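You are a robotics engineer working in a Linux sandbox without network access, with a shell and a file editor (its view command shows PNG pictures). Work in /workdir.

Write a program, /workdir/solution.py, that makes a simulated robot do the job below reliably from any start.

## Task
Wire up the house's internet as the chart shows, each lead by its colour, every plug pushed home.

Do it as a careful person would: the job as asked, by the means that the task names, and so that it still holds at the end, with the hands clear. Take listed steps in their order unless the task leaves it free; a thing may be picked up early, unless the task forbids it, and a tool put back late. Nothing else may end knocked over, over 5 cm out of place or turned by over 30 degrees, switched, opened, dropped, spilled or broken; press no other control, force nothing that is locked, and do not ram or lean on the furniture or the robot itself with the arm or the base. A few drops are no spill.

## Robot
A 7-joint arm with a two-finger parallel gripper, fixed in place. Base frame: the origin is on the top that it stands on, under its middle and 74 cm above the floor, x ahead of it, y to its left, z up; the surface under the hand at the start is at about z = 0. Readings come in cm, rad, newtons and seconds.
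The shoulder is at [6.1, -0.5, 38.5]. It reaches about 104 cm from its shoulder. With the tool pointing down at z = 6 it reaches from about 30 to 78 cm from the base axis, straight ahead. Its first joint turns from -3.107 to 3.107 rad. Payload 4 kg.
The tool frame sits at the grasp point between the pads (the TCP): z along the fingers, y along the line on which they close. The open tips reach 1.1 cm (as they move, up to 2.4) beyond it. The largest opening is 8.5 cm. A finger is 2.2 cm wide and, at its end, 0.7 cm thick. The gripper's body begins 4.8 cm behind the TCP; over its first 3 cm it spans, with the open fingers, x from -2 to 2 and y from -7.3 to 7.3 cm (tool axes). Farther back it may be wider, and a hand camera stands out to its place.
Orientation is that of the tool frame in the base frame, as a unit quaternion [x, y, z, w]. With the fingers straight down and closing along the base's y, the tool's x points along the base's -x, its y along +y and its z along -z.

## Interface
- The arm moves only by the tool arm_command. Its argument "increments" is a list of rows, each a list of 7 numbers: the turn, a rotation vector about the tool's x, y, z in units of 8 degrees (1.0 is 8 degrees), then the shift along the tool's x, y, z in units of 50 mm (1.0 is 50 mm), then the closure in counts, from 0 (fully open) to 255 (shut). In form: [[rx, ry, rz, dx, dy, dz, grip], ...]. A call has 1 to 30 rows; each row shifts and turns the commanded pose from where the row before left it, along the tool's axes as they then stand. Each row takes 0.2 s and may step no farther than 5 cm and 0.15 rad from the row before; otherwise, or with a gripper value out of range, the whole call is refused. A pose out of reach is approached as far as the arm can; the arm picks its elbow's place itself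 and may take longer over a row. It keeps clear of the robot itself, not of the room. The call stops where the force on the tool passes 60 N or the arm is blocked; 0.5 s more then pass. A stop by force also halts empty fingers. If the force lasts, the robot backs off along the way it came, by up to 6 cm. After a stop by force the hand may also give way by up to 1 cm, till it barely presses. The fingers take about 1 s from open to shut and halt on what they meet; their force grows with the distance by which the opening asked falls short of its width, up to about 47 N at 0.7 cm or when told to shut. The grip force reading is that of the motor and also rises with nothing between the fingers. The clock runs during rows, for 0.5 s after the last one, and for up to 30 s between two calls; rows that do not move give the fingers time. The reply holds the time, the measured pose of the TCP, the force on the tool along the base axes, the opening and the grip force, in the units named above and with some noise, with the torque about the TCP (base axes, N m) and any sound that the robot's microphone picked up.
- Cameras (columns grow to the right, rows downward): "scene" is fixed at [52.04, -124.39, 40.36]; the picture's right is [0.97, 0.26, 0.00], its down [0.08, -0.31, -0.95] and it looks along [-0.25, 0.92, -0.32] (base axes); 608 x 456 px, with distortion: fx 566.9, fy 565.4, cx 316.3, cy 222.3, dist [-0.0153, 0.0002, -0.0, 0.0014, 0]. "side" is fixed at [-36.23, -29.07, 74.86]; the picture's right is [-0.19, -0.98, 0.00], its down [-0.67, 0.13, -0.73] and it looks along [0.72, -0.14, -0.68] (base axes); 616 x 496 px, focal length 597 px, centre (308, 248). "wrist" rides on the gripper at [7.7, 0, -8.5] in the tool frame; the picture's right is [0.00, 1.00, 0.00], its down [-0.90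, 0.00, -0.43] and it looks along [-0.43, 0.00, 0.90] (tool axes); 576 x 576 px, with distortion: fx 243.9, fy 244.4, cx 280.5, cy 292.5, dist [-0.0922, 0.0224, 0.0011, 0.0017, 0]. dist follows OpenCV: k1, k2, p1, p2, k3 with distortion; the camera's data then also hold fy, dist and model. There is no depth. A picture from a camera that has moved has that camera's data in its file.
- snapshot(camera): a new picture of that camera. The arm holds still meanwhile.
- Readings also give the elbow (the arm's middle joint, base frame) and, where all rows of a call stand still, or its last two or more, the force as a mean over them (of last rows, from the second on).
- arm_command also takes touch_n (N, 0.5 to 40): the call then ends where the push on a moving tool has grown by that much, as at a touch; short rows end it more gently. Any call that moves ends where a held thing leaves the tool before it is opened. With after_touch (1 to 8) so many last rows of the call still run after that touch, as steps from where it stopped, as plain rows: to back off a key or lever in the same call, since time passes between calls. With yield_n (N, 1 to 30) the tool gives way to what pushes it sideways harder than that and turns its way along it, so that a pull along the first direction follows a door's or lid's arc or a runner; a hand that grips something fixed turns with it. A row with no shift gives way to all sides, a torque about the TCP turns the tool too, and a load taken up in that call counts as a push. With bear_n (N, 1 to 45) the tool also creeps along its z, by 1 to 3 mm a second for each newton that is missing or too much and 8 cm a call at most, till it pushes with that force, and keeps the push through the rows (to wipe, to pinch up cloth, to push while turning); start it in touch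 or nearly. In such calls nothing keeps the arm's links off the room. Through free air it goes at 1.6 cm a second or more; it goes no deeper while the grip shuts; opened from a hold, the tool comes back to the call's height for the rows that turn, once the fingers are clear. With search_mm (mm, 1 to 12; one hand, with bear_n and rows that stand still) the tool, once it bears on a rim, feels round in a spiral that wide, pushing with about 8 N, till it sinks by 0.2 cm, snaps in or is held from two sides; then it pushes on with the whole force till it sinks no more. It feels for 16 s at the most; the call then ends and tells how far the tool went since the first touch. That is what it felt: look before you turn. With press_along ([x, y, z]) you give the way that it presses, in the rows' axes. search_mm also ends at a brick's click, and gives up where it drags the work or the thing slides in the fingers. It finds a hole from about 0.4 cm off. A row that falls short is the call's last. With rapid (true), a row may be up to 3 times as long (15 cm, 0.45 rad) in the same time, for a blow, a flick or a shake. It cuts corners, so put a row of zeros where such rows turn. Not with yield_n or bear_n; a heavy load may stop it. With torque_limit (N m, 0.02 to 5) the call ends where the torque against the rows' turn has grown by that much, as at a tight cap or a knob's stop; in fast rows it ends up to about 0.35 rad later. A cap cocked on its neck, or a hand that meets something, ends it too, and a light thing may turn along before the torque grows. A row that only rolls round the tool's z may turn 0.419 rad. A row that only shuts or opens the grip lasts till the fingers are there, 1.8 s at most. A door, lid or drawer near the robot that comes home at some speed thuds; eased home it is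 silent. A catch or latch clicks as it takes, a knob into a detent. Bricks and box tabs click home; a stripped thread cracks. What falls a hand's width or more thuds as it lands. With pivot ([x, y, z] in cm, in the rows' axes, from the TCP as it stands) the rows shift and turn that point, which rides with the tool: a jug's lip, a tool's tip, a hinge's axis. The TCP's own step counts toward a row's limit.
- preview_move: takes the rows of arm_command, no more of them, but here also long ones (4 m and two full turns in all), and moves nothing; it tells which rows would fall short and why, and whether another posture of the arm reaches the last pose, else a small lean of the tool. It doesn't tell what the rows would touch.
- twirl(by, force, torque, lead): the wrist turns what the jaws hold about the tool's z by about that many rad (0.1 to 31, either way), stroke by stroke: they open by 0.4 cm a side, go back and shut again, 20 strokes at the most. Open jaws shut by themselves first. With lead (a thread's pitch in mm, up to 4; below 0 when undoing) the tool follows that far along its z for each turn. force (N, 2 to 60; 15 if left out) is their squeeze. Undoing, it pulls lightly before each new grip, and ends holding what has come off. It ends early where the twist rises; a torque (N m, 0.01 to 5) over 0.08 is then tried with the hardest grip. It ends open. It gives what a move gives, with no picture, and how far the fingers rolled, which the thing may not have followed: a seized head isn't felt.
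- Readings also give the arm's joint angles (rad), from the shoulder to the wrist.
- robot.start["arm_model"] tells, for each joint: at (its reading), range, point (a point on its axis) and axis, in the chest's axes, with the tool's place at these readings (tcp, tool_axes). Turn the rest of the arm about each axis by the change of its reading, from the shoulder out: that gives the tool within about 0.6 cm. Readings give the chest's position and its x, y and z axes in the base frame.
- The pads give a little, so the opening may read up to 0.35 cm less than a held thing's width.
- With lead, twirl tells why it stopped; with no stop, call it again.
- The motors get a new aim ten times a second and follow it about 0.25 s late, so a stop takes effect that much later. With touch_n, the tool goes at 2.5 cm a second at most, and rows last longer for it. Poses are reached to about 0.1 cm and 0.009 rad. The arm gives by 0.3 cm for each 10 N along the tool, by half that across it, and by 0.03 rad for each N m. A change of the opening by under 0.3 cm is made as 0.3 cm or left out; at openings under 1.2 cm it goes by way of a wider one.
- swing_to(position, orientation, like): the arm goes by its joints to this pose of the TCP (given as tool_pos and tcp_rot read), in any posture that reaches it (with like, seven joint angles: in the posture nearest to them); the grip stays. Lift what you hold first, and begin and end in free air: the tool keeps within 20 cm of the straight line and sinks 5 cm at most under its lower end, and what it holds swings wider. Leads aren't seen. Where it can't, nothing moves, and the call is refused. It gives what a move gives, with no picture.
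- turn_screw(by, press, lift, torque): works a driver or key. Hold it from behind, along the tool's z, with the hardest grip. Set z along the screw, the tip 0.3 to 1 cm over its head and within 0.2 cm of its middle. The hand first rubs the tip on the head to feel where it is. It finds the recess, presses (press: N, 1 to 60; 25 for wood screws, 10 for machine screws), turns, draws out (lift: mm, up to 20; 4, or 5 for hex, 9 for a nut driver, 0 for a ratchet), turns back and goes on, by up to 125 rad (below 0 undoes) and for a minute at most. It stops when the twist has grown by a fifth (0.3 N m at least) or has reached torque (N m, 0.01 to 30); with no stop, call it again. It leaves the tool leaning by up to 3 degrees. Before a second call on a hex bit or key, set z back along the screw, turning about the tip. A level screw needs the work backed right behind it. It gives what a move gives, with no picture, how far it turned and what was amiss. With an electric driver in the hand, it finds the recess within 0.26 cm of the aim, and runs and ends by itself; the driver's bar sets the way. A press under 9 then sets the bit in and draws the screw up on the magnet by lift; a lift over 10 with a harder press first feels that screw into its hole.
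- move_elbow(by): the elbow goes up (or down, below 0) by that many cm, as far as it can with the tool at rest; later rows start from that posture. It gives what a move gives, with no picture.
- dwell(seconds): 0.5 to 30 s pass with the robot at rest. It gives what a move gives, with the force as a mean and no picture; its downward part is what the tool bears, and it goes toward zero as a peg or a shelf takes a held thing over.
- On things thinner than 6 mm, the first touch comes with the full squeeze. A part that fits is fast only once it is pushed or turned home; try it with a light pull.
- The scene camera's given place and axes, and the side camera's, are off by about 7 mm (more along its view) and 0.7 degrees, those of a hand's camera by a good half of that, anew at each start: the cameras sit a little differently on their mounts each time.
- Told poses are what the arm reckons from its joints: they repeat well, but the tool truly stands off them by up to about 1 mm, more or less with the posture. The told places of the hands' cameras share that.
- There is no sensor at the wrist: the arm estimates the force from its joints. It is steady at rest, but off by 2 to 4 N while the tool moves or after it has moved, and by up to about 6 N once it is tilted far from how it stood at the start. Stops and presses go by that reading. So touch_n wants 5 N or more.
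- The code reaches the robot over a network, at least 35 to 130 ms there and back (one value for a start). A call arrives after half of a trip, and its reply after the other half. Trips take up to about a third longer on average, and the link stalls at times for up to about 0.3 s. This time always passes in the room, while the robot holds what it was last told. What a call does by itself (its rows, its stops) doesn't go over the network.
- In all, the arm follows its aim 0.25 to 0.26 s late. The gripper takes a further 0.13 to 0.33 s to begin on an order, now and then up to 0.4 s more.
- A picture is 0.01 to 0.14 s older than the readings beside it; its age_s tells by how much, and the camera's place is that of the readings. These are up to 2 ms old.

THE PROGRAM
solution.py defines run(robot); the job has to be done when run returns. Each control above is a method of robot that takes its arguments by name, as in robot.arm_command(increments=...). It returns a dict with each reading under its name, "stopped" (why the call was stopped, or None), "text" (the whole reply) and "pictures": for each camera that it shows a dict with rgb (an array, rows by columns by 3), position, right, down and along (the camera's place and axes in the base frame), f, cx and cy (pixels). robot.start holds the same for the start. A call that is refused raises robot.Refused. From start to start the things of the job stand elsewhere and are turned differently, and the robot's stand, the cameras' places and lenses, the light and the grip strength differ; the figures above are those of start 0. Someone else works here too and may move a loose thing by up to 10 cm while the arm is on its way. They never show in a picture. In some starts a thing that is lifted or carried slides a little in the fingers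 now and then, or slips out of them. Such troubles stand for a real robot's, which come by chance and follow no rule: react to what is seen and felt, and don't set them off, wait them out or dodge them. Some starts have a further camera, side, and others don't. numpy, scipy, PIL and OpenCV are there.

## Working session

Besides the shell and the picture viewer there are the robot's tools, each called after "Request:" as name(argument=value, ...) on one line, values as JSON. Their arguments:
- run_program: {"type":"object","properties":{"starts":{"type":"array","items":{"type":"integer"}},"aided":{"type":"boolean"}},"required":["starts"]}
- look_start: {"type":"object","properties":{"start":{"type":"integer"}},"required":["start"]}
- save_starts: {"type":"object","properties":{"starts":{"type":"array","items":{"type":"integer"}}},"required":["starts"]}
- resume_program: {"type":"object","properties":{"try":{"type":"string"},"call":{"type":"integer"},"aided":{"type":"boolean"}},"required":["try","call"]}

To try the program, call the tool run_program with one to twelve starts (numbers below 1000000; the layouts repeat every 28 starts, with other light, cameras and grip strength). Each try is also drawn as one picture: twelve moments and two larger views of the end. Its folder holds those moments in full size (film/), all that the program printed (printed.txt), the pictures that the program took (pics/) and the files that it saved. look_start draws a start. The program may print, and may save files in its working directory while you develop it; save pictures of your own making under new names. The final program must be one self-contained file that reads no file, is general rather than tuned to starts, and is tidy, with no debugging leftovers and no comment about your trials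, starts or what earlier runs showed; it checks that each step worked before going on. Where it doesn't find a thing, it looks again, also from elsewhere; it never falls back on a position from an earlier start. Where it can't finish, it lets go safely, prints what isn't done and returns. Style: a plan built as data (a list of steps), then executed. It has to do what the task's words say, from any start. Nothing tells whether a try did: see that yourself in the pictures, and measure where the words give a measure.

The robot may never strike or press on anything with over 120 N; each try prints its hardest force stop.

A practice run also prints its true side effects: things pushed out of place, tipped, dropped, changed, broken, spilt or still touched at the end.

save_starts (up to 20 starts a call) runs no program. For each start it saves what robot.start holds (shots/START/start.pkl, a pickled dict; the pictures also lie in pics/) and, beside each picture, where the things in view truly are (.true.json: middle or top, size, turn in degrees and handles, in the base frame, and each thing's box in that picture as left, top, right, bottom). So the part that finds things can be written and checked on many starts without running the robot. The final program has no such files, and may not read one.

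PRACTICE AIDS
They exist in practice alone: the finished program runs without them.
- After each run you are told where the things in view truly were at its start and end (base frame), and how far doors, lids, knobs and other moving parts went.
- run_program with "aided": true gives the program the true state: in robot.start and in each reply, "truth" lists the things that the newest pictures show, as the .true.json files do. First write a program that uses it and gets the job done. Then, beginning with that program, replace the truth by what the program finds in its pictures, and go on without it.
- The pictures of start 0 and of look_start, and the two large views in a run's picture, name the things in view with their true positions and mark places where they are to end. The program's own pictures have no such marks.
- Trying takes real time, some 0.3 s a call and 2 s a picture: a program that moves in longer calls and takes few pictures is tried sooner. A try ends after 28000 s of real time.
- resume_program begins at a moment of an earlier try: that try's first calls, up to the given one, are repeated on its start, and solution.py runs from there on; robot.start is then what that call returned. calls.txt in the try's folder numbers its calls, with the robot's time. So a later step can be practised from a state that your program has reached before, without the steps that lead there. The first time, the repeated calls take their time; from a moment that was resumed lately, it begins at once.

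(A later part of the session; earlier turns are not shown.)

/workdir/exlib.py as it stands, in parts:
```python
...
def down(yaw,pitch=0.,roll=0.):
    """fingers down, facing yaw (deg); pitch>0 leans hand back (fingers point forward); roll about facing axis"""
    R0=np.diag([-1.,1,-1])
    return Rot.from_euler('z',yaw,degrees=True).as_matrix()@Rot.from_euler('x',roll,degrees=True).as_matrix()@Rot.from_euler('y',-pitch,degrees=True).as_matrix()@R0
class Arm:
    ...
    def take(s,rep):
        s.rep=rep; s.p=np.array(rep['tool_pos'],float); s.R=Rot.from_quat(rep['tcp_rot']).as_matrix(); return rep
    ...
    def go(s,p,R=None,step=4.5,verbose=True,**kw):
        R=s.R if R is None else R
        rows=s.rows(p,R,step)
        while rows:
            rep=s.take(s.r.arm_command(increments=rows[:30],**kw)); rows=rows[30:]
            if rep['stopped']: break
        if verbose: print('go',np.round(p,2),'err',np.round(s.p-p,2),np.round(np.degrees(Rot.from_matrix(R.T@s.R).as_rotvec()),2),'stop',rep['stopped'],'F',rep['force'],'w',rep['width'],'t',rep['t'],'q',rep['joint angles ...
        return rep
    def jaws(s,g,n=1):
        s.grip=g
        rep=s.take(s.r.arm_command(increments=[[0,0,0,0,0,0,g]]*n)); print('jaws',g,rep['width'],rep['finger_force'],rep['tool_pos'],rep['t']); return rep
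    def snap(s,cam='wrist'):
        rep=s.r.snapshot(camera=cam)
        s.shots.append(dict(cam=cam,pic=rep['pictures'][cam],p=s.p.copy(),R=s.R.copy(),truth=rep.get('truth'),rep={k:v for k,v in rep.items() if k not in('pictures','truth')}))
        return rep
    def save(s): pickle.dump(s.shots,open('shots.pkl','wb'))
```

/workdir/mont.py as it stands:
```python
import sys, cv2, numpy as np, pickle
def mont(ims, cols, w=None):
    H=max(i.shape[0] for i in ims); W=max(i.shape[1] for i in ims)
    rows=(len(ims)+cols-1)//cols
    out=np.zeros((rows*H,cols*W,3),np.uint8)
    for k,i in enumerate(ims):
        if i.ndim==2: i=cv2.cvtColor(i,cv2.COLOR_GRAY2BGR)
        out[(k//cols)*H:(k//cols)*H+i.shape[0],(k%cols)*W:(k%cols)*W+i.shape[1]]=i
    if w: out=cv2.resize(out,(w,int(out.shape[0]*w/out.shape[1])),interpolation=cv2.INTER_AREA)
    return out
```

```bash
cd /workdir; ls runs/003_start0 runs/003_start0/*/; cut -c1-420 runs/003_start0/printed.txt; head -5 runs/003_start0/calls.txt | cut -c1-300; python3 -c "
from mont import *
S=pickle.load(open('runs/003_start0/shots.pkl','rb'))
cv2.imwrite('tmp/a.png',mont([s['pic']['rgb'][:,:,::-1] for s in S[:9]],3))"
```

```text
runs/003_start0:
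calls.txt
film
film.png
pics
printed.txt
shots.pkl
solution.py

runs/003_start0/film/:
00_0s.png
01_6s.png
02_6s.png
03_12s.png
04_12s.png
05_18s.png
06_18s.png
07_23s.png
08_23s.png
09_23s.png
10_23s.png
11_24s.png

runs/003_start0/pics/:
000_scene.json
000_scene.png
000_side.json
000_side.png
000_wrist.json
000_wrist.png
002_wrist.json
002_wrist.png
004_wrist.json
004_wrist.png
007_wrist.json
007_wrist.png
009_wrist.json
009_wrist.png
011_wrist.json
011_wrist.png
013_wrist.json
013_wrist.png
023_wrist.json
023_wrist.png
028_wrist.json
028_wrist.png
029_scene.json
029_scene.png
030_side.json
030_side.png
/workdir/runs/003_start0 3.13.15 (main, Aug  5 2026, 12:25:43) [GCC 15.3.0] ['Refused', 'start']
go [ 34.8 -29.9  35. ] err [-0.04  0.05  0.02] [ 0.19 -0.17  0.04] stop None F [-0.2, 2.1, -0.5] w 8.53 t 2.1 q [-0.377, 0.326, 0.581, 1.698, -0.197, 1.173, -1.379] []
t: 2.1
tool_pos: [34.76, -29.85, 35.02]
tcp_rot: [-0.366, 0.93, -0.001, 0.002]
force: [-0.2, 2.1, -0.5]
wrist_torque: [-0.27, -0.13, -0.06]
width: 8.53
finger_force: 0.0
joint angles: [-0.377, 0.326, 0.581, 1.698, -0.197, 1.173, -1.379]
elbow: [18.6, -5.71, 78.2]
joints allow a turn about the tool's z of: [2.618, -5.76]
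chest position: [0.01, -0.0, 38.47]
chest axes: [[1.0, -0.0001, 0.0], [0.0001, 1.0, 0.0], [0.0, 0.0, 1.0]]
wall 1.0790300369262695
taken
wall 1.7780797481536865
go [ 29.34 -24.05  20.  ] err [-0.02  0.04  0.02] [-0.13  0.32  0.08] stop None F [1.1, 2.0, -1.6] w 8.53 t 3.8 q [-0.412, 0.424, 0.504, 2.176, -0.339, 0.618, -1.234] []
go [ 48.44 -44.53  20.  ] err [-0.02 -0.11 -0.04] [-0.26  0.02  0.08] stop None F [-1.1, 1.6, 1.1] w 8.53 t 6.0 q [-0.599, 0.937, 0.478, 1.114, -0.412, 1.182, -1.332] []
go [ 52.   -43.94   8.  ] err [ 0.1  -0.02  0.05] [-0.11  0.04 -0.26] stop None F [-2.9, 0.6, 0.6] w 8.53 t 7.4 q [-0.826, 1.159, 0.244, 1.047, -0.654, 1.093, -1.103] []
go [ 34.8 -29.9   8. ] err [ 0.03  0.11 -0.09] [ 0.18 -0.09 -0.31] stop None F [-0.2, 1.7, -0.6] w 8.53 t 9.2 q [-0.995, 0.845, 0.091, 1.943, -0.796, 0.593, -0.609] []
go [ 34.8 -29.9   4. ] err [-0.03  0.01 -0.03] [-0.24 -0.34  0.44] stop None F [0.7, 2.0, -0.2] w 8.53 t 10.6 q [-0.59, 0.906, 0.318, 1.976, -0.742, 0.382, -0.902] []
jaws 100 5.25 0.0 [34.82, -29.9, 3.97] 12.2
jaws 150 3.52 0.1 [34.82, -29.9, 3.97] 13.4
jaws 170 2.85 0.1 [34.82, -29.9, 3.97] 14.4
jaws 190 2.12 0.0 [34.82, -29.89, 3.96] 15.6
jaws 210 1.52 0.1 [34.81, -29.89, 3.96] 16.8
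jaws 230 0.88 0.0 [34.81, -29.89, 3.95] 17.9
jaws 255 0.0 37.9 [34.81, -29.89, 3.95] 18.9
jaws 0 8.53 0.0 [34.81, -29.88, 3.94] 21.1
go [ 34.8 -29.9   8. ] err [0.01 0.02 0.11] [ 0.4  -0.09  0.44] stop None F [-1.2, 2.0, -0.9] w 8.53 t 21.9 q [-0.529, 0.812, 0.403, 1.993, -0.689, 0.466, -0.951] []
go [ 26.62 -21.12   8.  ] err [-0.07 -0.07 -0.03] [-0.25  0.27 -0.37] stop None F [-0.9, 1.2, 1.8] w 8.53 t 23.2 q [-0.988, 0.81, 0.154, 2.157, -0.75, 0.593, -0.592] []
{'stopped': None, 'text': 'would fall short: row 2 (row 2: joint 4 at its end (1 is at the shoulder); short by 87.0 cm and 0.0 rad; another posture of the arm reaches the last pose)', 'would fall short': 'row 2 (row 2: joint 4 at its end (1 is at the shoulder); short by 87.0 cm and 0.0 rad; another posture of the arm reaches the last pose)', 'truth': [{'name': 'yellow lead', 'centre': [18.8, -32.9, 0.4], 'corners': [
wall 19.289700269699097
1 2.1 s arm_command
2 2.2 s snapshot
3 3.8 s arm_command
4 3.9 s snapshot
5 6.0 s arm_command
```

View /workdir/tmp/a.png

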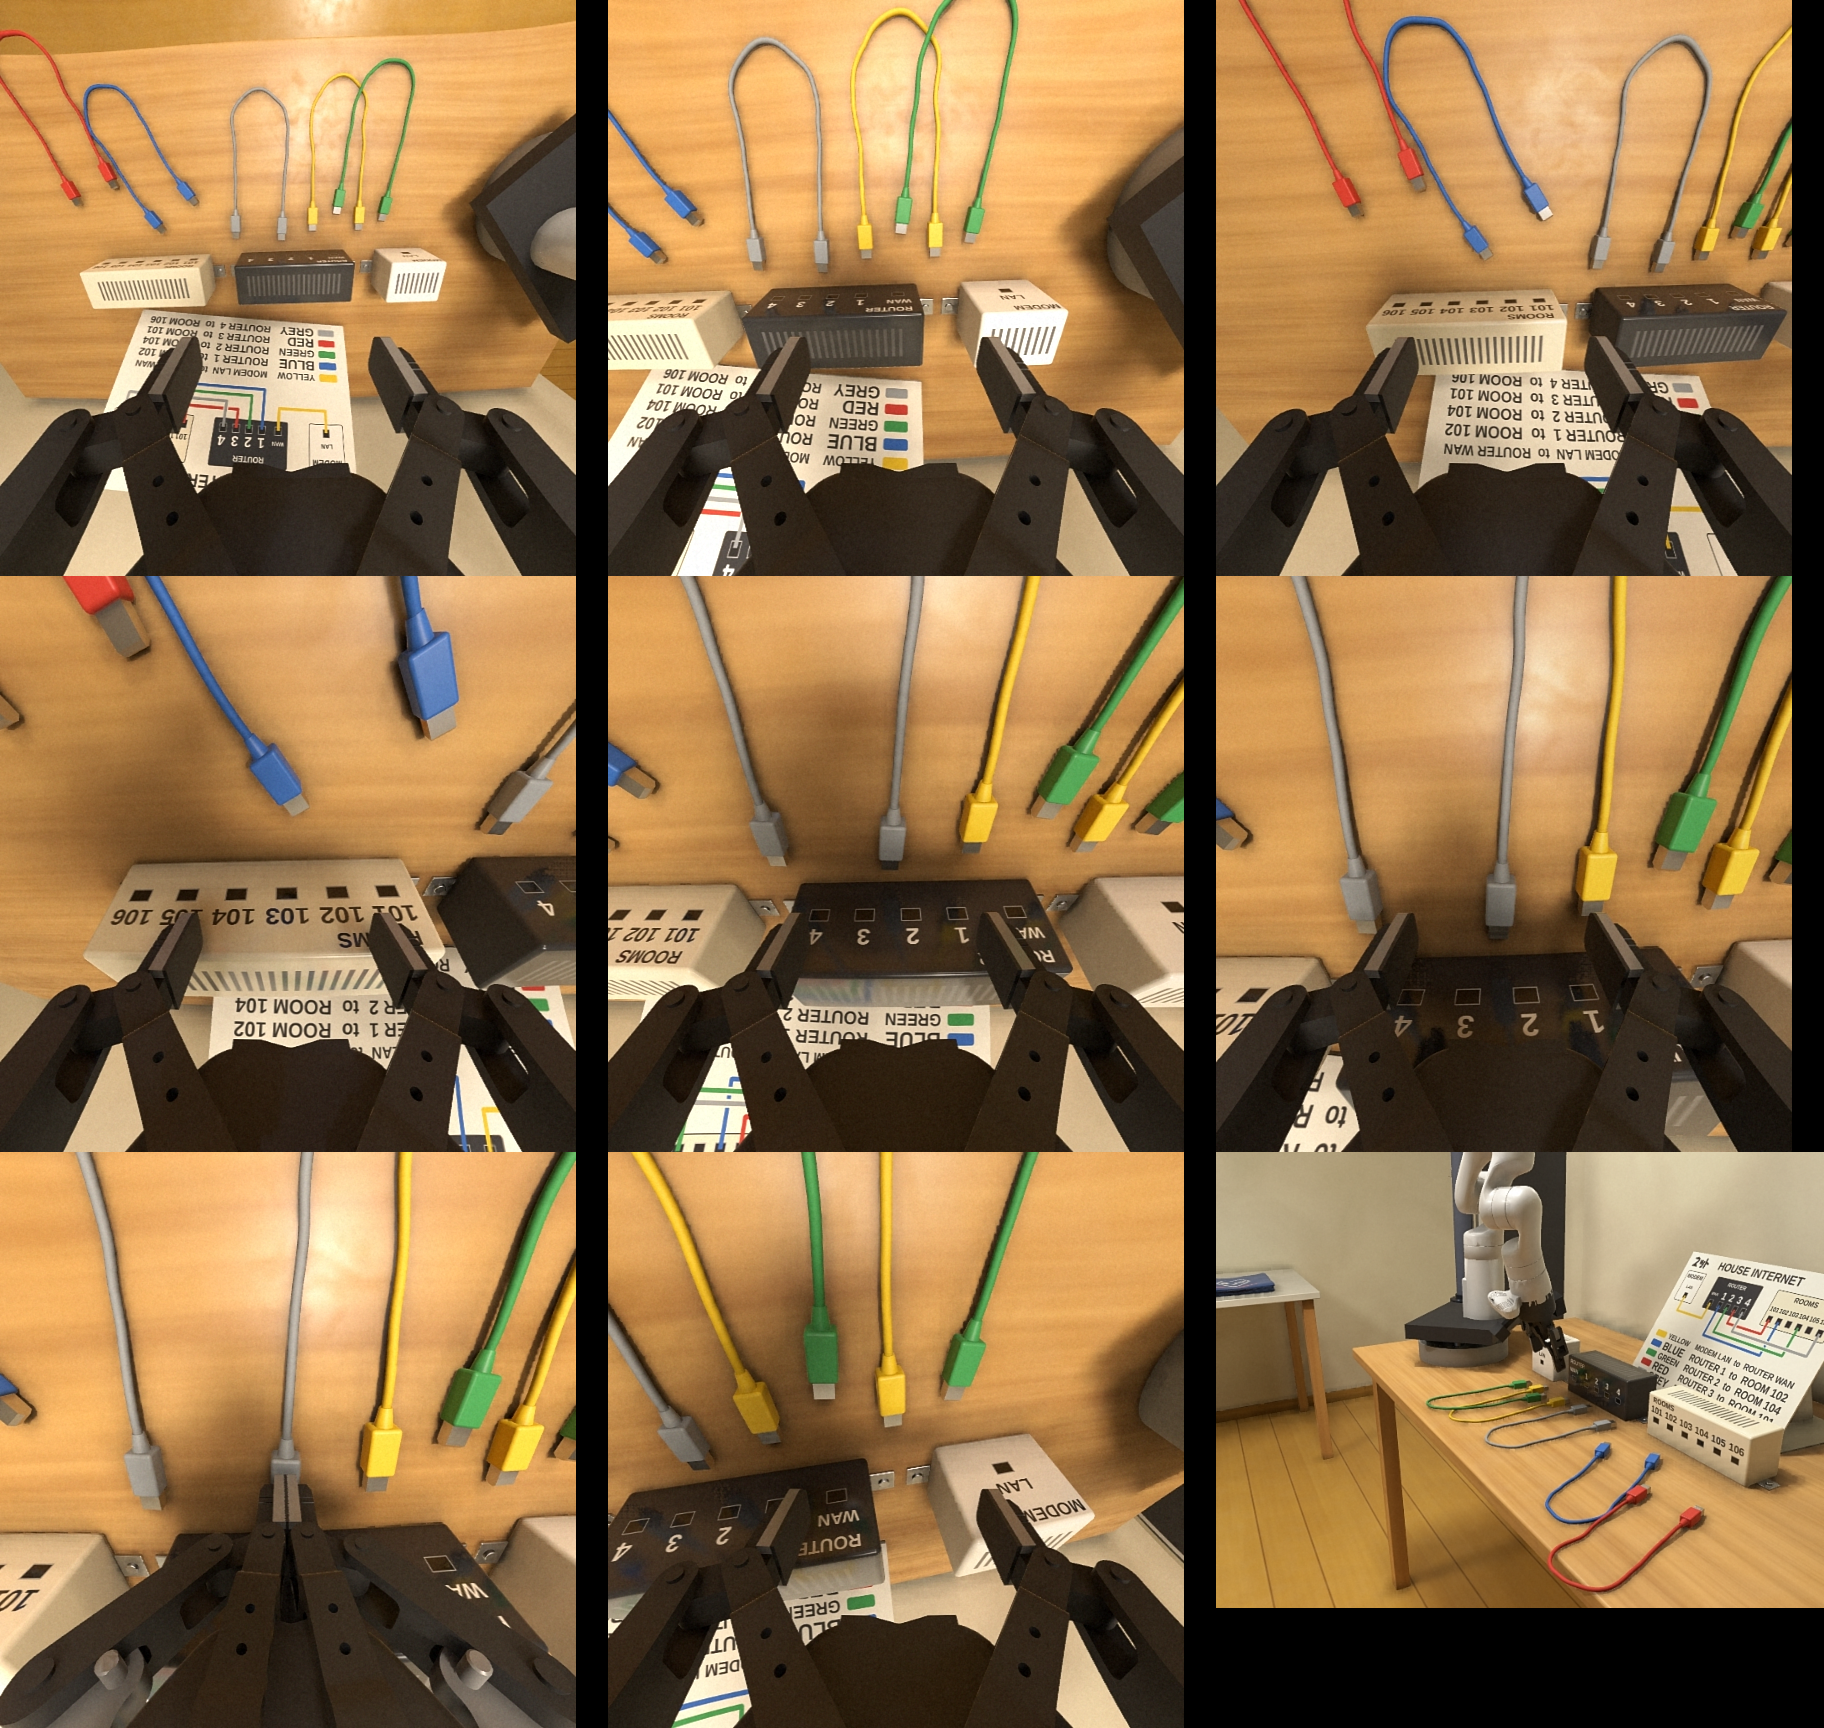

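```bash
cd /workdir; cat > camlib.py <<'EOF'
import numpy as np, cv2
class Cam:
    def __init__(s,pic):
        s.rgb=pic.get('rgb'); s.c=np.array(pic['position'],float)
        A=np.array([pic['right'],pic['down'],pic['along']],float).T
        U,_,V=np.linalg.svd(A); s.A=U@V
        s.K=np.array([[pic['f'],0,pic['cx']],[0,pic.get('fy',pic['f']),pic['cy']],[0,0,1.]])
        s.d=np.array(pic.get('dist',[0,0,0,0,0]),float)
    def proj(s,P):
        Q=(np.asarray(P,float)-s.c)@s.A
        z=np.maximum(Q[...,2],1e-3)
        x=Q[...,0]/z; y=Q[...,1]/z; r=x*x+y*y; k1,k2,p1,p2,k3=s.d
        f=1+r*(k1+r*(k2+r*k3))
        return np.stack([s.K[0,0]*(x*f+2*p1*x*y+p2*(r+2*x*x))+s.K[0,2],s.K[1,1]*(y*f+p1*(r+2*y*y)+2*p2*x*y)+s.K[1,2]],-1)
    def ray(s,uv):
        uv=np.asarray(uv,float)
        n=cv2.undistortPointsIter(uv.reshape(-1,1,2),s.K,s.d,None,None,(3,30,1e-9)).reshape(-1,2)
        r=np.c_[n,np.ones(len(n))]@s.A.T
        return (r/np.linalg.norm(r,axis=1)[:,None]).reshape(uv.shape[:-1]+(3,))
    def onz(s,uv,z):
        r=s.ray(uv); return s.c+r*((z-s.c[2])/r[...,2])[...,None]
    def rect(s,o,ex,ey,w,h,res):
        X,Y=np.meshgrid(np.arange(w)*res,np.arange(h)*res)
        uv=s.proj(np.asarray(o)+X[...,None]*ex+Y[...,None]*ey).astype(np.float32)
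        return cv2.remap(s.rgb,uv[...,0],uv[...,1],cv2.INTER_CUBIC)
def tri(cams,uvs):
    A=np.zeros((3,3));b=np.zeros(3)
    for c,uv in zip(cams,uvs):
        r=c.ray(np.array(uv,float)); M=np.eye(3)-np.outer(r,r); A+=M;b+=M@c.c
    P=np.linalg.solve(A,b)
    return P,[np.round(c.proj(P)-uv,1) for c,uv in zip(cams,uvs)]
EOF
python3 -c "
from mont import *
from camlib import *
S=pickle.load(open('runs/003_start0/shots.pkl','rb'))
C=[Cam(s['pic']) for s in S]
P1,e=tri([C[2],C[3]],[(1539-1216,300),(387,890-576)]);print(P1,e)
P6,e=tri([C[2],C[3]],[(1398-1216,304),(142,895-576)]);print(P6,e,np.linalg.norm(P1-P6))
R4,e=tri([C[4],C[5],C[1]],[(819-608,915-576),(1411-1216,997-576),(776-608,297)]);print(R4,e)
R1,e=tri([C[4],C[5],C[1]],[(957-608,913-576),(1584-1216,992-576),(862-608,294)]);print(R1,e,np.linalg.norm(R1-R4))
W,e=tri([C[4],C[6],C[7]],[(1013-608,911-576),(437,1563-1152),(836-608,1496-1152)]);print(W,e,np.linalg.norm(R1-W))
M,e=tri([C[1],C[7]],[(1004-608,285),(1003-608,1468-1152)]);print(M,e,np.linalg.norm(M-W))
u=(P6-M);u[2]=0;u/=np.linalg.norm(u);n=np.array([-u[1],u[0],0]);print(np.degrees(np.arctan2(n[1],n[0])))
for X in (M,W,R1,R4,P1,P6): print(np.round([(X-M)@u,(X-M)@n,X[2]],2))
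Z=np.array([0,0,1.])
ims=[C[3].rect(P1-u*3+Z*5,u,-Z,1200,480,.02),C[4].rect(W-u*3+Z*5,u,-Z,1200,480,.02),C[7].rect(M-u*6+Z*5,u,-Z,1200,480,.02)]
a=np.vstack(ims)[:,:,::-1]
b=np.vstack([cv2.resize(C[3].rgb[20:180,370:490],None,fx=4.5,fy=4.5,interpolation=cv2.INTER_CUBIC),cv2.resize(C[5].rgb[220:380,330:450],None,fx=4.5,fy=4.5,interpolation=cv2.INTER_CUBIC)])[:,:,::-1]
cv2.imwrite('tmp/a.png',np.hstack([a,b]))
"
```

```text
[ 48.87050008 -37.43377916   3.37755376] [array([ 0.1, -0.1]), array([-0.2,  0.1])]
[ 60.49869347 -49.13213893   3.45874813] [array([0.8, 0.4]), array([-1.5, -0.4])] 16.494638381431493
[ 41.4915838  -30.37544353   3.63999534] [array([-0.5,  0.3]), array([-1.7,  0.4]), array([ 1.2, -0.2])]
[ 34.60488422 -23.30073152   3.46600565] [array([ 0.5, -0.4]), array([ 0.3, -0.2]), array([-0.4,  0.3])] 9.874636882151854
[ 31.83911733 -20.21131955   3.33550938] [array([0.1, 0.5]), array([0.3, 1.1]), array([-0.2, -1.4])] 4.148609662057985
[ 22.6713433  -12.7002794    4.24261649] [array([ 0.1, -0. ]), array([-0.2,  0. ])] 11.886406012003103
46.07658450260459
[0.   0.   4.24]
[11.81  0.95  3.34]
[15.95  0.64  3.47]
[25.82  0.32  3.64]
[36.03  0.36  3.38]
[52.52  0.    3.46]
```

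View /workdir/tmp/a.png

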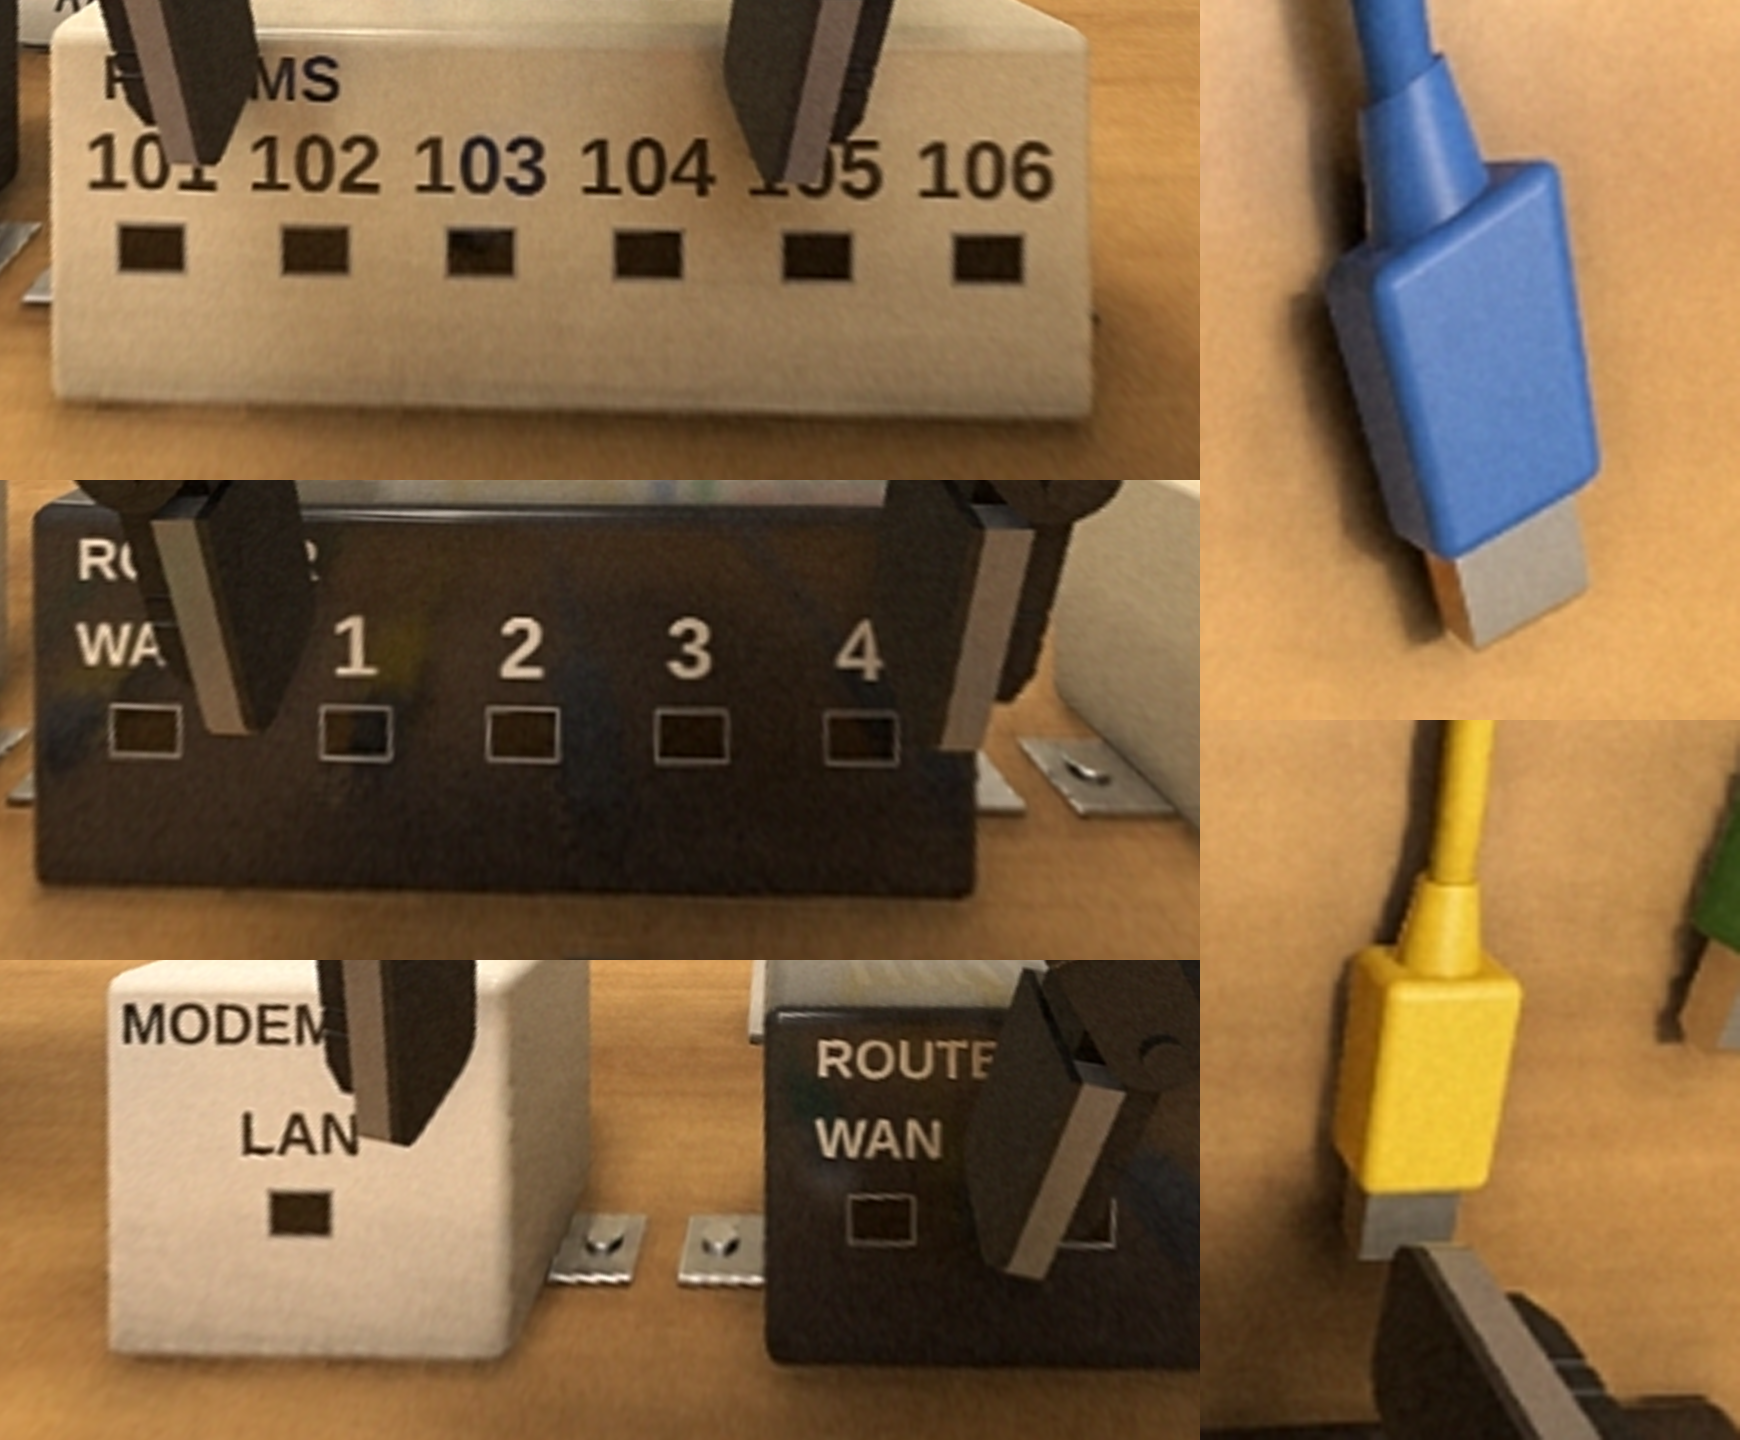

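```bash
cd /workdir; cat > body.py <<'EOF'
def run(robot):
    a=Arm(robot)
    yaw=45.; n=np.array([np.cos(np.radians(yaw)),np.sin(np.radians(yaw)),0]); u=np.array([n[1],-n[0],0]); Z=np.array([0,0,1.])
    M=np.array([22.9,-11.6,0]); 
    a.go(np.array([34.8,-29.9,35]),down(yaw))
    for (du,dn,z,dy,p,r) in [(45,-8,12,0,25,0),(44,-6,7,0,25,0),(42,-8,7,25,20,0),(44,-7,8,-25,20,0),(44,-7,8,0,20,-15),(40,-9,5,0,45,0),(32,-9,8,0,30,0),(21,-6,7,0,25,0),(21,-8,7,25,20,0),(21,-7,8,-25,20,0),(21,-7,8,0,20,15),(21,-7,8,0,20,-15),(20,-9,5,0,45,0),(12,-8,8,0,30,0),(5,-8,8,20,30,0),(2,-7,7,0,30,0),(2,-9,5,15,45,0)]:
        a.go(M+u*du+n*dn+Z*z,down(yaw+dy,p,r)); a.snap()
    a.save()
EOF
cat exlib.py body.py > solution.py
```

```text
(no output)
```

Request:
run_program(starts=[0])

```text
start 0: the program ran to its end; ended at 31 s after 35 calls; force stops 0; side effects: none; picture: runs/004_start0/film.png
truly, at the start (base frame, cm): yellow lead middle [18.8, -32.9, 0.4]; yellow plug middle [24.4, -21.6, 0.7], turned -43.0 degrees; yellow plug middle [30.0, -27.3, 0.7], turned -45.0 degrees; blue lead middle [41.8, -57.8, 0.4]; blue plug middle [41.3, -45.6, 0.7], turned -12.0 degrees; blue plug middle [49.2, -47.3, 0.7], turned -12.0 degrees; green lead middle [13.0, -29.9, 0.5]; green plug middle [20.3, -19.6, 0.7], turned -54.0 degrees; green plug middle [25.0, -26.1, 0.7], turned -53.0 degrees; red lead middle [45.7, -69.9, 0.4]; red plug middle [47.8, -57.5, 0.7], turned -28.0 degrees; red plug middle [54.9, -61.3, 0.7], turned -28.0 degrees; grey lead middle [28.3, -40.7, 0.4]; grey plug middle [34.8, -29.9, 0.7], turned -50.0 degrees; grey plug middle [40.0, -36.0, 0.7], turned -50.0 degrees; wiring chart middle [61.5, -17.1, 13.3], turned -52.0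 degrees
truly, at the end (base frame, cm): yellow lead middle [18.8, -32.9, 0.4]; yellow plug middle [24.4, -21.6, 0.7], turned -43.0 degrees; yellow plug middle [30.0, -27.3, 0.7], turned -45.0 degrees; blue lead middle [41.8, -57.8, 0.4]; blue plug middle [41.3, -45.6, 0.7], turned -12.0 degrees; blue plug middle [49.2, -47.3, 0.7], turned -12.0 degrees; green lead middle [13.0, -29.9, 0.5]; green plug middle [20.3, -19.6, 0.7], turned -54.0 degrees; green plug middle [25.0, -26.1, 0.7], turned -53.0 degrees; red lead middle [45.7, -69.9, 0.4]; red plug middle [47.8, -57.5, 0.7], turned -28.0 degrees; red plug middle [54.9, -61.3, 0.7], turned -28.0 degrees; grey lead middle [28.3, -40.7, 0.4]; grey plug middle [34.8, -29.9, 0.7], turned -50.0 degrees; grey plug middle [40.0, -36.0, 0.7], turned -50.0 degrees; wiring chart middle [61.5, -17.1, 13.3], turned -52.0 degrees
.13] [ 0.02 -0.19 -0.32] stop None F [-2.1, 0.8, 0.4] w 8.53 t 6.9 q [-0.929, 1.278, 0.202, 0.789, -0.483, 1.342, -0.73] []
go [ 49.06 -47.66   8.  ] err [ 0.04 -0.05  0.03] [ 0.08 -0.22  0.11] stop None F [-0.1, 1.1, -1.3] w 8.53 t 9.0 q [-0.867, 1.101, 0.278, 1.204, -0.771, 0.92, -1.307] []
go [ 49.06 -47.66   8.  ] err [0.01 0.   0.02] [-0.23  0.31  0.09] stop None F [-0.2, 0.3, 0.7] w 8.53 t 10.4 q [-0.974, 1.059, 0.094, 1.326, -0.75, 0.733, -0.735] []
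go [ 44.82 -46.25   5.  ] err [0.01 0.02 0.08] [ 0.31 -0.16 -0.21] stop None F [-3.2, 1.5, 0.5] w 8.53 t 11.9 q [-1.206, 1.377, 0.017, 0.869, -0.742, 1.36, -0.801] []
go [ 39.16 -40.59   8.  ] err [-0.02 -0.08 -0.13] [-0.32 -0.12  0.03] stop None F [-2.8, 0.2, -0.6] w 8.53 t 13.9 q [-1.11, 1.058, 0.101, 1.408, -0.682, 1.025, -0.719] []
go [ 33.51 -30.69   7.  ] err [-0.03  0.05  0.01] [ 0.37  0.17 -0.23] stop None F [-1.0, 1.0, 0.0] w 8.53 t 15.1 q [-1.126, 0.899, 0.026, 1.897, -0.759, 0.646, -0.527] []
go [ 32.09 -32.11   7.  ] err [0.04 0.05 0.07] [-0.39  0.14  0.33] stop None F [-0.5, 0.9, -0.6] w 8.53 t 17.3 q [-1.011, 0.916, 0.106, 1.752, -0.483, 0.784, -0.44] []
go [ 32.8 -31.4   8. ] err [-0.08 -0.02 -0.03] [-0.17 -0.27  0.01] stop None F [-1.7, 1.3, -2.1] w 8.53 t 19.4 q [-1.117, 0.815, 0.019, 2.061, -1.026, 0.433, -0.684] []
go [ 32.8 -31.4   8. ] err [ 0.07 -0.11 -0.05] [-0.07  0.28 -0.34] stop None F [0.3, 1.2, -0.6] w 8.53 t 20.9 q [-0.911, 0.96, 0.243, 1.646, -0.545, 0.993, -0.904] []
go [ 32.8 -31.4   8. ] err [0.   0.05 0.  ] [-0.02 -0.09  0.22] stop None F [-0.5, -0.5, -0.4] w 8.53 t 22.7 q [-1.475, 0.885, -0.415, 2.133, -0.913, 0.138, -0.192] []
go [ 30.68 -32.11   5.  ] err [-0.04 -0.01  0.06] [0.19 0.02 0.01] stop None F [-3.8, 0.3, -0.1] w 8.53 t 24.2 q [-1.484, 1.138, -0.154, 1.676, -0.627, 0.927, -0.438] []
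go [ 25.73 -25.74   8.  ] err [ 0.1   0.03 -0.06] [-0.01  0.01 -0.05] stop None F [-2.6, 1.5, -0.2] w 8.53 t 26.0 q [-1.431, 0.878, -0.131, 2.091, -0.668, 0.569, -0.386] []
go [ 20.78 -20.79   8.  ] err [-0.02 -0.05  0.04] [ 0.19 -0.11 -0.09] stop None F [-2.7, 1.3, -1.0] w 8.53 t 27.3 q [-1.41, 0.864, -0.089, 2.155, -0.459, 0.595, -0.225] []
go [ 19.36 -17.96   7.  ] err [-0.02  0.   -0.05] [0.05 0.13 0.35] stop None F [-3.4, 0.9, -1.4] w 8.53 t 28.8 q [-1.677, 0.916, -0.248, 2.365, -0.721, 0.297, -0.138] []
go [ 17.95 -19.38   5.  ] err [-0.02  0.07  0.02] [-0.37  0.23 -0.35] stop None F [-3.1, 0.6, -0.9] w 8.53 t 30.8 q [-1.618, 1.084, -0.101, 2.023, -0.417, 0.773, -0.136] []
```

```bash
cd /workdir; cat > ba0.py <<'EOF'
from mont import *
from camlib import *
from scipy.optimize import least_squares
from scipy.spatial.transform import Rotation as Rot
import copy
S=pickle.load(open('runs/004_start0/shots.pkl','rb'))
Z=np.array([0,0,1.])
P={'M':[22.9,-12.2,3.5],'W':[31.8,-20.3,3.3]}
R1=np.array([34.6,-23.3,3.4]);R4=np.array([41.5,-30.3,3.4]);P1=np.array([48.87,-37.43,3.4]);P6=np.array([60.5,-49.1,3.4])
for i in range(4):P[f'R{i+1}']=R1+(R4-R1)*i/3
for i in range(6):P[f'P{i+1}']=P1+(P6-P1)*i/5
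P={k:np.array(v,float) for k,v in P.items()}
u=(P6-P1)/np.linalg.norm(P6-P1);n=np.array([-u[1],u[0],0])
res=.025
def rectm(w,h,N):
    x=(np.arange(2*N+1)-N)*res
    return np.outer(np.clip((h/2-abs(x))/res+.5,0,1),np.clip((w/2-abs(x))/res+.5,0,1)).astype(np.float32)
N=38
TB=cv2.GaussianBlur(1-rectm(1.35,.97,N),(0,0),1.5)[5:-5]
TD=cv2.GaussianBlur(rectm(1.46,1.08,N)-1.2*rectm(1.3,.92,N),(0,0),1.5)[5:-5]
def cam(s,he):
    c=Cam(s['pic']); c.c=c.c+c.A@he[:3]; c.A=c.A@Rot.from_rotvec(he[3:]).as_matrix(); return c
he=np.zeros(6)
for it in range(3):
    obs=[];pat=[]
    for i,s in enumerate(S):
        c=cam(s,he)
        for k,X in P.items():
            uv=c.proj(X); d=X-c.c
            if not(20<uv[0]<556 and 20<uv[1]<400) or np.linalg.norm(d)>26 or d@n/np.linalg.norm(d)<.45: continue
            m=N+(40 if it==0 else 12)
            im=c.rect(X-u*m*res+Z*m*res,u,-Z,2*m+1,2*m+1,res)
            g=im.astype(np.float32).mean(2); T=TD if k[0] in 'WR' else TB
            r=cv2.matchTemplate(g,T,cv2.TM_CCOEFF_NORMED); _,v,_,(x,y)=cv2.minMaxLoc(r)
            if v<(.55 if k[0] in 'WR' else .9) or x in(0,r.shape[1]-1) or y in(0,r.shape[0]-1): continue
            sx=x+.5*(r[y,x-1]-r[y,x+1])/(r[y,x-1]-2*r[y,x]+r[y,x+1]); sy=y+.5*(r[y-1,x]-r[y+1,x])/(r[y-1,x]-2*r[y,x]+r[y+1,x])
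            Y=X+u*(sx-(r.shape[1]-1)/2)*res-Z*(sy-(r.shape[0]-1)/2)*res
            obs.append((i,k,c.proj(Y),v)); pat.append((k,im))
    K=list(P)
    def f(x):
        cs=[cam(s,x[:6]) for s in S]; Q=dict(zip(K,x[6:].reshape(-1,3)))
        return np.concatenate([cs[i].proj(Q[k])-uv for i,k,uv,v in obs]+[x[:3]/.4*.3,x[3:6]/.008*.3])
    r=least_squares(f,np.r_[he,np.ravel([P[k] for k in K])],loss='soft_l1',f_scale=.5,x_scale='jac')
    he=r.x[:6];P=dict(zip(K,r.x[6:].reshape(-1,3)))
    print(len(obs),'rms',np.sqrt(np.mean(r.fun**2)),np.round(he[:3],3),np.round(np.degrees(he[3:]),2))
u=P['P6']-P['P1'];u[2]=0;u/=np.linalg.norm(u);n=np.array([-u[1],u[0],0]);print(np.degrees(np.arctan2(n[1],n[0])))
for k in K: print(k,np.round(P[k],2),np.round([(P[k]-P['P1'])@u,(P[k]-P['P1'])@n],2),sum(o[1]==k for o in obs),np.round(np.mean([o[3] for o in obs if o[1]==k]),2))
e=r.fun[:-6].reshape(-1,2)
for i in range(len(S)):
    m=[j for j,o in enumerate(obs) if o[0]==i]; print(i,len(m),np.round(e[m].mean(0),2),np.round(e[m].std(0),2))
av=[np.mean([p for k,p in pat if k[0] in g],0).astype(np.uint8) for g in('P','WR','M')]
cv2.imwrite('tmp/a.png',cv2.resize(np.hstack(av)[:,:,::-1],None,fx=4,fy=4))
for a in av[:2]: print(a[50,16:34].mean(1).round(),a[24:42,50].mean(1).round())
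pickle.dump((he,P),open('tmp/cal0.pkl','wb'))
EOF
python3 ba0.py
```

```text
74 rms 0.17527830304299455 [-0.183 -0.096 -0.093] [-0.07 -0.02  0.12]
74 rms 0.1743774297210205 [-0.185 -0.096 -0.095] [-0.08 -0.02  0.12]
74 rms 0.1744040293573044 [-0.185 -0.096 -0.095] [-0.08 -0.02  0.12]
45.047204894228955
M [ 23.   -11.57   3.44] [-36.8    0.16] 4 0.99
W [ 31.8  -20.5    3.45] [-24.26   0.06] 7 0.88
R1 [ 34.76 -23.48   3.46] [-20.06   0.04] 9 0.9
R2 [ 37.11 -25.79   3.44] [-16.76   0.07] 8 0.9
R3 [ 39.43 -28.15   3.45] [-13.46   0.04] 7 0.9
R4 [ 41.78 -30.49   3.44] [-10.14   0.05] 8 0.85
P1 [ 48.93 -37.68   3.45] [0. 0.] 6 0.99
P2 [ 51.28 -39.98   3.42] [3.28 0.04] 5 0.98
P3 [ 53.57 -42.35   3.45] [ 6.59 -0.02] 7 0.98
P4 [ 55.85 -44.71   3.49] [ 9.86 -0.07] 5 0.99
P5 [ 58.17 -47.05   3.49] [13.15 -0.1 ] 4 0.98
P6 [ 60.6  -49.34   3.43] [16.5 -0. ] 4 0.99
0 6 [-0.26  0.36] [0.09 0.06]
1 4 [ 0.15 -0.02] [0.08 0.09]
2 5 [0.18 0.01] [0.06 0.07]
3 5 [ 0.11 -0.33] [0.07 0.05]
4 4 [-0.13 -0.03] [0.1  0.03]
5 5 [-0.19  0.16] [0.08 0.12]
6 5 [ 0.03 -0.18] [0.12 0.04]
7 5 [0.08 0.18] [0.06 0.08]
8 4 [-0.    0.01] [0.07 0.02]
9 4 [0.01 0.06] [0.11 0.04]
10 4 [-0.06  0.14] [0.08 0.02]
11 4 [ 0.17 -0.25] [0.09 0.05]
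12 4 [-0.07 -0.09] [0.08 0.08]
13 5 [ 0.06 -0.02] [0.03 0.09]
14 4 [-0.11  0.11] [0.18 0.08]
15 3 [-0.12 -0.1 ] [0.03 0.13]
16 3 [ 0.09 -0.18] [0.11 0.07]
[141. 142. 141. 137. 130. 119. 105.  87.  68.  52.  38.  29.  25.  23.
  24.  25.  25.  26.] [144. 145. 143. 139. 132. 120. 105.  87.  69.  51.  37.  28.  23.  22.
  22.  24.  24.  25.]
[38. 39. 43. 49. 59. 71. 81. 83. 74. 59. 44. 34. 29. 27. 26. 27. 28. 28.] [37. 37. 42. 54. 70. 85. 94. 92. 79. 61. 44. 31. 25. 25. 26. 28. 29. 30.]
```

View /workdir/tmp/a.png

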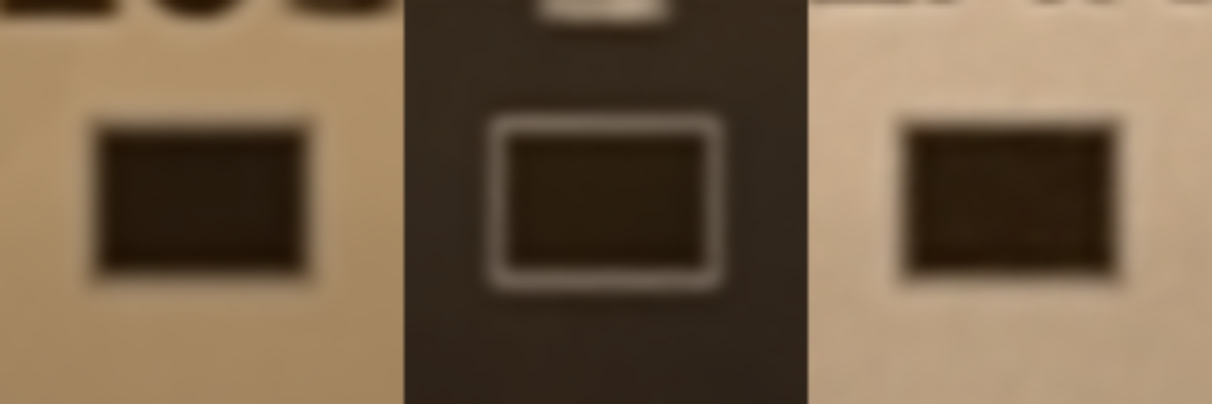

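```bash
cd /workdir; cat > body.py <<'EOF'
Z=np.array([0,0,1.])
def dirn(y): return np.array([np.cos(np.radians(y)),np.sin(np.radians(y)),0])
def tr(rep,col):
    for t in rep['truth']:
        if t['name']==col+' plug': print('   ',t['centre'],t['size'],t['yaw'],t['tilt'],t['foot_top_z'])
def fine(a,p,R,**kw):
    a.go(p,R,verbose=False,**kw); return a.go(p,R,**kw)
def run(robot):
    a=Arm(robot)
    n=dirn(45.); u=np.array([n[1],-n[0],0])
    P1=np.array([48.95,-37.66,3.45]); S=P1-10.15*u
    c=np.array([34.8,-29.9,0.7]); y=40; d=dirn(y); pit=10
    a.go(np.array([34.8,-29.9,35]),down(45))
    a.grip=160
    R=down(y,pit); off=-d*0.65+Z*1.95   # TCP from plug centre
    a.go(c+off+Z*5,R); a.snap()
    fine(a,c+off,R); a.snap()
    a.jaws(255); a.snap()
    a.go(c+off+Z*3,R); tr(a.snap(),'grey')
    R=down(45,pit); off=-n*0.65+Z*1.95
    c=S-n*(2.55+1.5)
    fine(a,c+off,R); tr(a.snap(),'grey')
    c=S-n*(2.55+.4)
    fine(a,c+off,R); tr(a.snap(),'grey')
    for k in range(12):
        dd=a.R.T@n*0.2/5
        rep=a.take(robot.arm_command(increments=[[0,0,0,*map(float,dd),255],[0,0,0,0,0,0,255],[0,0,0,0,0,0,255]]))
        F=np.array(rep['force']); q=a.p-off+n*2.55-S
        print(k,np.round([q@u,q@n,q[2]],2),np.round([F@u,F@n,F[2]],1),rep['stopped'],rep['width'],[l for l in rep['text'].split('\n') if 'sound' in l or 'hear' in l])
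        if k%3==2: tr(a.snap(),'grey')
        if -F@n>40: break
    print(rep['text'])
    tr(a.snap(),'grey')
    a.jaws(185); a.go(a.p+Z*5); tr(a.snap(),'grey')
    a.go(a.p-n*5,down(45,30));a.snap()
    a.save()
EOF
cat exlib.py body.py > solution.py; cat > last.sh <<'EOF'
d=$(ls -d runs/*/ | sort | tail -1); echo $d; cut -c1-${1:-200} $d/printed.txt
EOF
```

```text
(no output)
```

Request:
run_program(starts=[0], aided=true)

```text
start 0: the program ran to its end; ended at 32 s after 38 calls; force stops 0; side effects: none; picture: runs/005_start0/film.png
truly, at the start (base frame, cm): yellow lead middle [18.8, -32.9, 0.4]; yellow plug middle [24.4, -21.6, 0.7], turned -43.0 degrees; yellow plug middle [30.0, -27.3, 0.7], turned -45.0 degrees; blue lead middle [41.8, -57.8, 0.4]; blue plug middle [41.3, -45.6, 0.7], turned -12.0 degrees; blue plug middle [49.2, -47.3, 0.7], turned -12.0 degrees; green lead middle [13.0, -29.9, 0.5]; green plug middle [20.3, -19.6, 0.7], turned -54.0 degrees; green plug middle [25.0, -26.1, 0.7], turned -53.0 degrees; red lead middle [45.7, -69.9, 0.4]; red plug middle [47.8, -57.5, 0.7], turned -28.0 degrees; red plug middle [54.9, -61.3, 0.7], turned -28.0 degrees; grey lead middle [28.3, -40.7, 0.4]; grey plug middle [34.8, -29.9, 0.7], turned -50.0 degrees; grey plug middle [40.0, -36.0, 0.7], turned -50.0 degrees; wiring chart middle [61.5, -17.1, 13.3], turned -52.0 degrees
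truly, at the end (base frame, cm): yellow lead middle [18.8, -32.9, 0.4]; yellow plug middle [24.4, -21.6, 0.7], turned -43.0 degrees; yellow plug middle [30.0, -27.3, 0.7], turned -45.0 degrees; blue lead middle [41.8, -57.8, 0.4]; blue plug middle [41.3, -45.6, 0.7], turned -12.0 degrees; blue plug middle [49.2, -47.3, 0.7], turned -12.0 degrees; green lead middle [13.0, -29.9, 0.5]; green plug middle [20.3, -19.6, 0.7], turned -54.0 degrees; green plug middle [25.0, -26.1, 0.7], turned -53.0 degrees; red lead middle [45.7, -69.9, 0.4]; red plug middle [47.8, -57.5, 0.7], turned -28.0 degrees; red plug middle [54.9, -61.3, 0.7], turned -28.0 degrees; grey lead middle [31.9, -41.8, 1.2]; grey plug middle [40.5, -31.8, 3.5], turned -45.0 degrees; grey plug middle [40.2, -36.0, 0.7], turned -32.0 degrees; wiring chart middle [61.5, -17.1, 13.3], turned -52.0 degrees
1.6, 1.4, 5.1] -41.0 90 [0.0, 1.4]
go [ 39.23 -33.03   5.4 ] err [ 0.12 -0.01  0.04] [ 0.04 -0.29  0.  ] stop None F [-1.6, 1.0, -0.2] w 1.6 t 13.4 q [-0.812, 0.916, 0.136, 1.773, -0.571, 0.552, -0.956] []
    [39.8, -32.6, 3.5] [1.6, 1.4, 5.1] -45.0 90 [2.8, 4.2]
    [40.0, -36.1, 0.7] [1.6, 1.4, 5.1] -37.0 90 [0.0, 1.4]
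0 [ 0.03 -0.2   0.03] [-1.5 -0.5  0.3] None 1.6 []
1 [0.05 0.03 0.02] [-1.5 -0.2  0. ] None 1.6 []
2 [ 0.03  0.25 -0.07] [-2.1 -1.  -1.9] None 1.6 []
    [40.1, -32.2, 3.4] [1.6, 1.4, 5.1] -45.0 90 [2.7, 4.1]
    [40.1, -36.1, 0.7] [1.6, 1.4, 5.1] -35.0 90 [0.0, 1.4]
3 [ 0.03  0.29 -0.07] [-2.5 -3.2 -2. ] None 1.6 []
4 [ 0.    0.34 -0.06] [-2.3 -4.8 -2.3] None 1.6 []
5 [ 0.    0.42 -0.04] [-3.7 -7.6 -1.6] None 1.6 []
    [40.2, -32.0, 3.4] [1.6, 1.4, 5.1] -45.0 90 [2.7, 4.1]
    [40.1, -36.0, 0.7] [1.6, 1.4, 5.1] -34.0 90 [0.0, 1.4]
6 [ 0.    0.53 -0.07] [-3.4 -8.8 -1.7] None 1.6 []
7 [-0.    0.54 -0.06] [ -4.3 -10.8  -1.4] None 1.6 []
8 [-0.02  0.77 -0.02] [ -3.  -10.6  -1.5] None 1.6 []
    [40.5, -31.8, 3.4] [1.6, 1.4, 5.1] -45.0 89 [2.7, 4.2]
    [40.2, -36.0, 0.7] [1.6, 1.4, 5.1] -33.0 90 [0.0, 1.4]
9 [-0.03  0.77 -0.02] [ -3.3 -12.4  -1.3] None 1.6 []
10 [-0.    0.84 -0.03] [ -3.7 -14.6  -0.9] None 1.6 []
11 [-0.01  0.85 -0.02] [ -3.6 -17.   -0.8] None 1.6 []
    [40.5, -31.7, 3.5] [1.6, 1.4, 5.1] -45.0 89 [2.7, 4.2]
    [40.2, -36.0, 0.7] [1.6, 1.4, 5.1] -32.0 90 [0.0, 1.4]
t: 27.8
tool_pos: [40.1, -32.14, 5.38]
tcp_rot: [-0.378, 0.923, 0.031, 0.072]
force: [-14.6, -9.5, -0.8]
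mean force: [-14.63, -9.54, -0.77]
wrist_torque: [-0.2, 0.26, 0.03]
width: 1.6
finger_force: 46.9
joint angles: [-0.761, 0.913, 0.155, 1.784, -0.574, 0.534, -0.998]
elbow: [29.82, -23.39, 64.1]
joints allow a turn about the tool's z of: [2.443, -5.585]
chest position: [0.01, -0.0, 38.47]
chest axes: [[1.0, 0.0, 0.0], [0.0, 1.0, 0.0], [0.0, 0.0, 1.0]]
    [40.5, -31.7, 3.5] [1.6, 1.4, 5.1] -45.0 89 [2.7, 4.2]
    [40.2, -36.0, 0.7] [1.6, 1.4, 5.1] -32.0 90 [0.0, 1.4]
jaws 185 2.35 0.0 [40.11, -32.15, 5.38] 29.6
go [ 40.11 -32.15  10.38] err [0.84 0.79 0.06] [-0.12 -1.02 -0.5 ] stop None F [0.6, 0.1, 0.4] w 2.35 t 30.7 q [-0.721, 0.81, 0.194, 1.785, -0.545, 0.642, -1.044] []
    [40.5, -31.8, 3.5] [1.6, 1.4, 5.1] -45.0 89 [2.7, 4.2]
    [40.2, -36.0, 0.7] [1.6, 1.4, 5.1] -32.0 90 [0.0, 1.4]
go [ 37.41 -34.9   10.44] err [ 0.06 -0.02 -0.01] [ 0.32 -0.21 -0.14] stop None F [-2.8, 2.3, -0.1] w 2.35 t 31.9 q [-1.157, 0.922, -0.003, 1.665, -0.658, 0.873, -0.688] []
```

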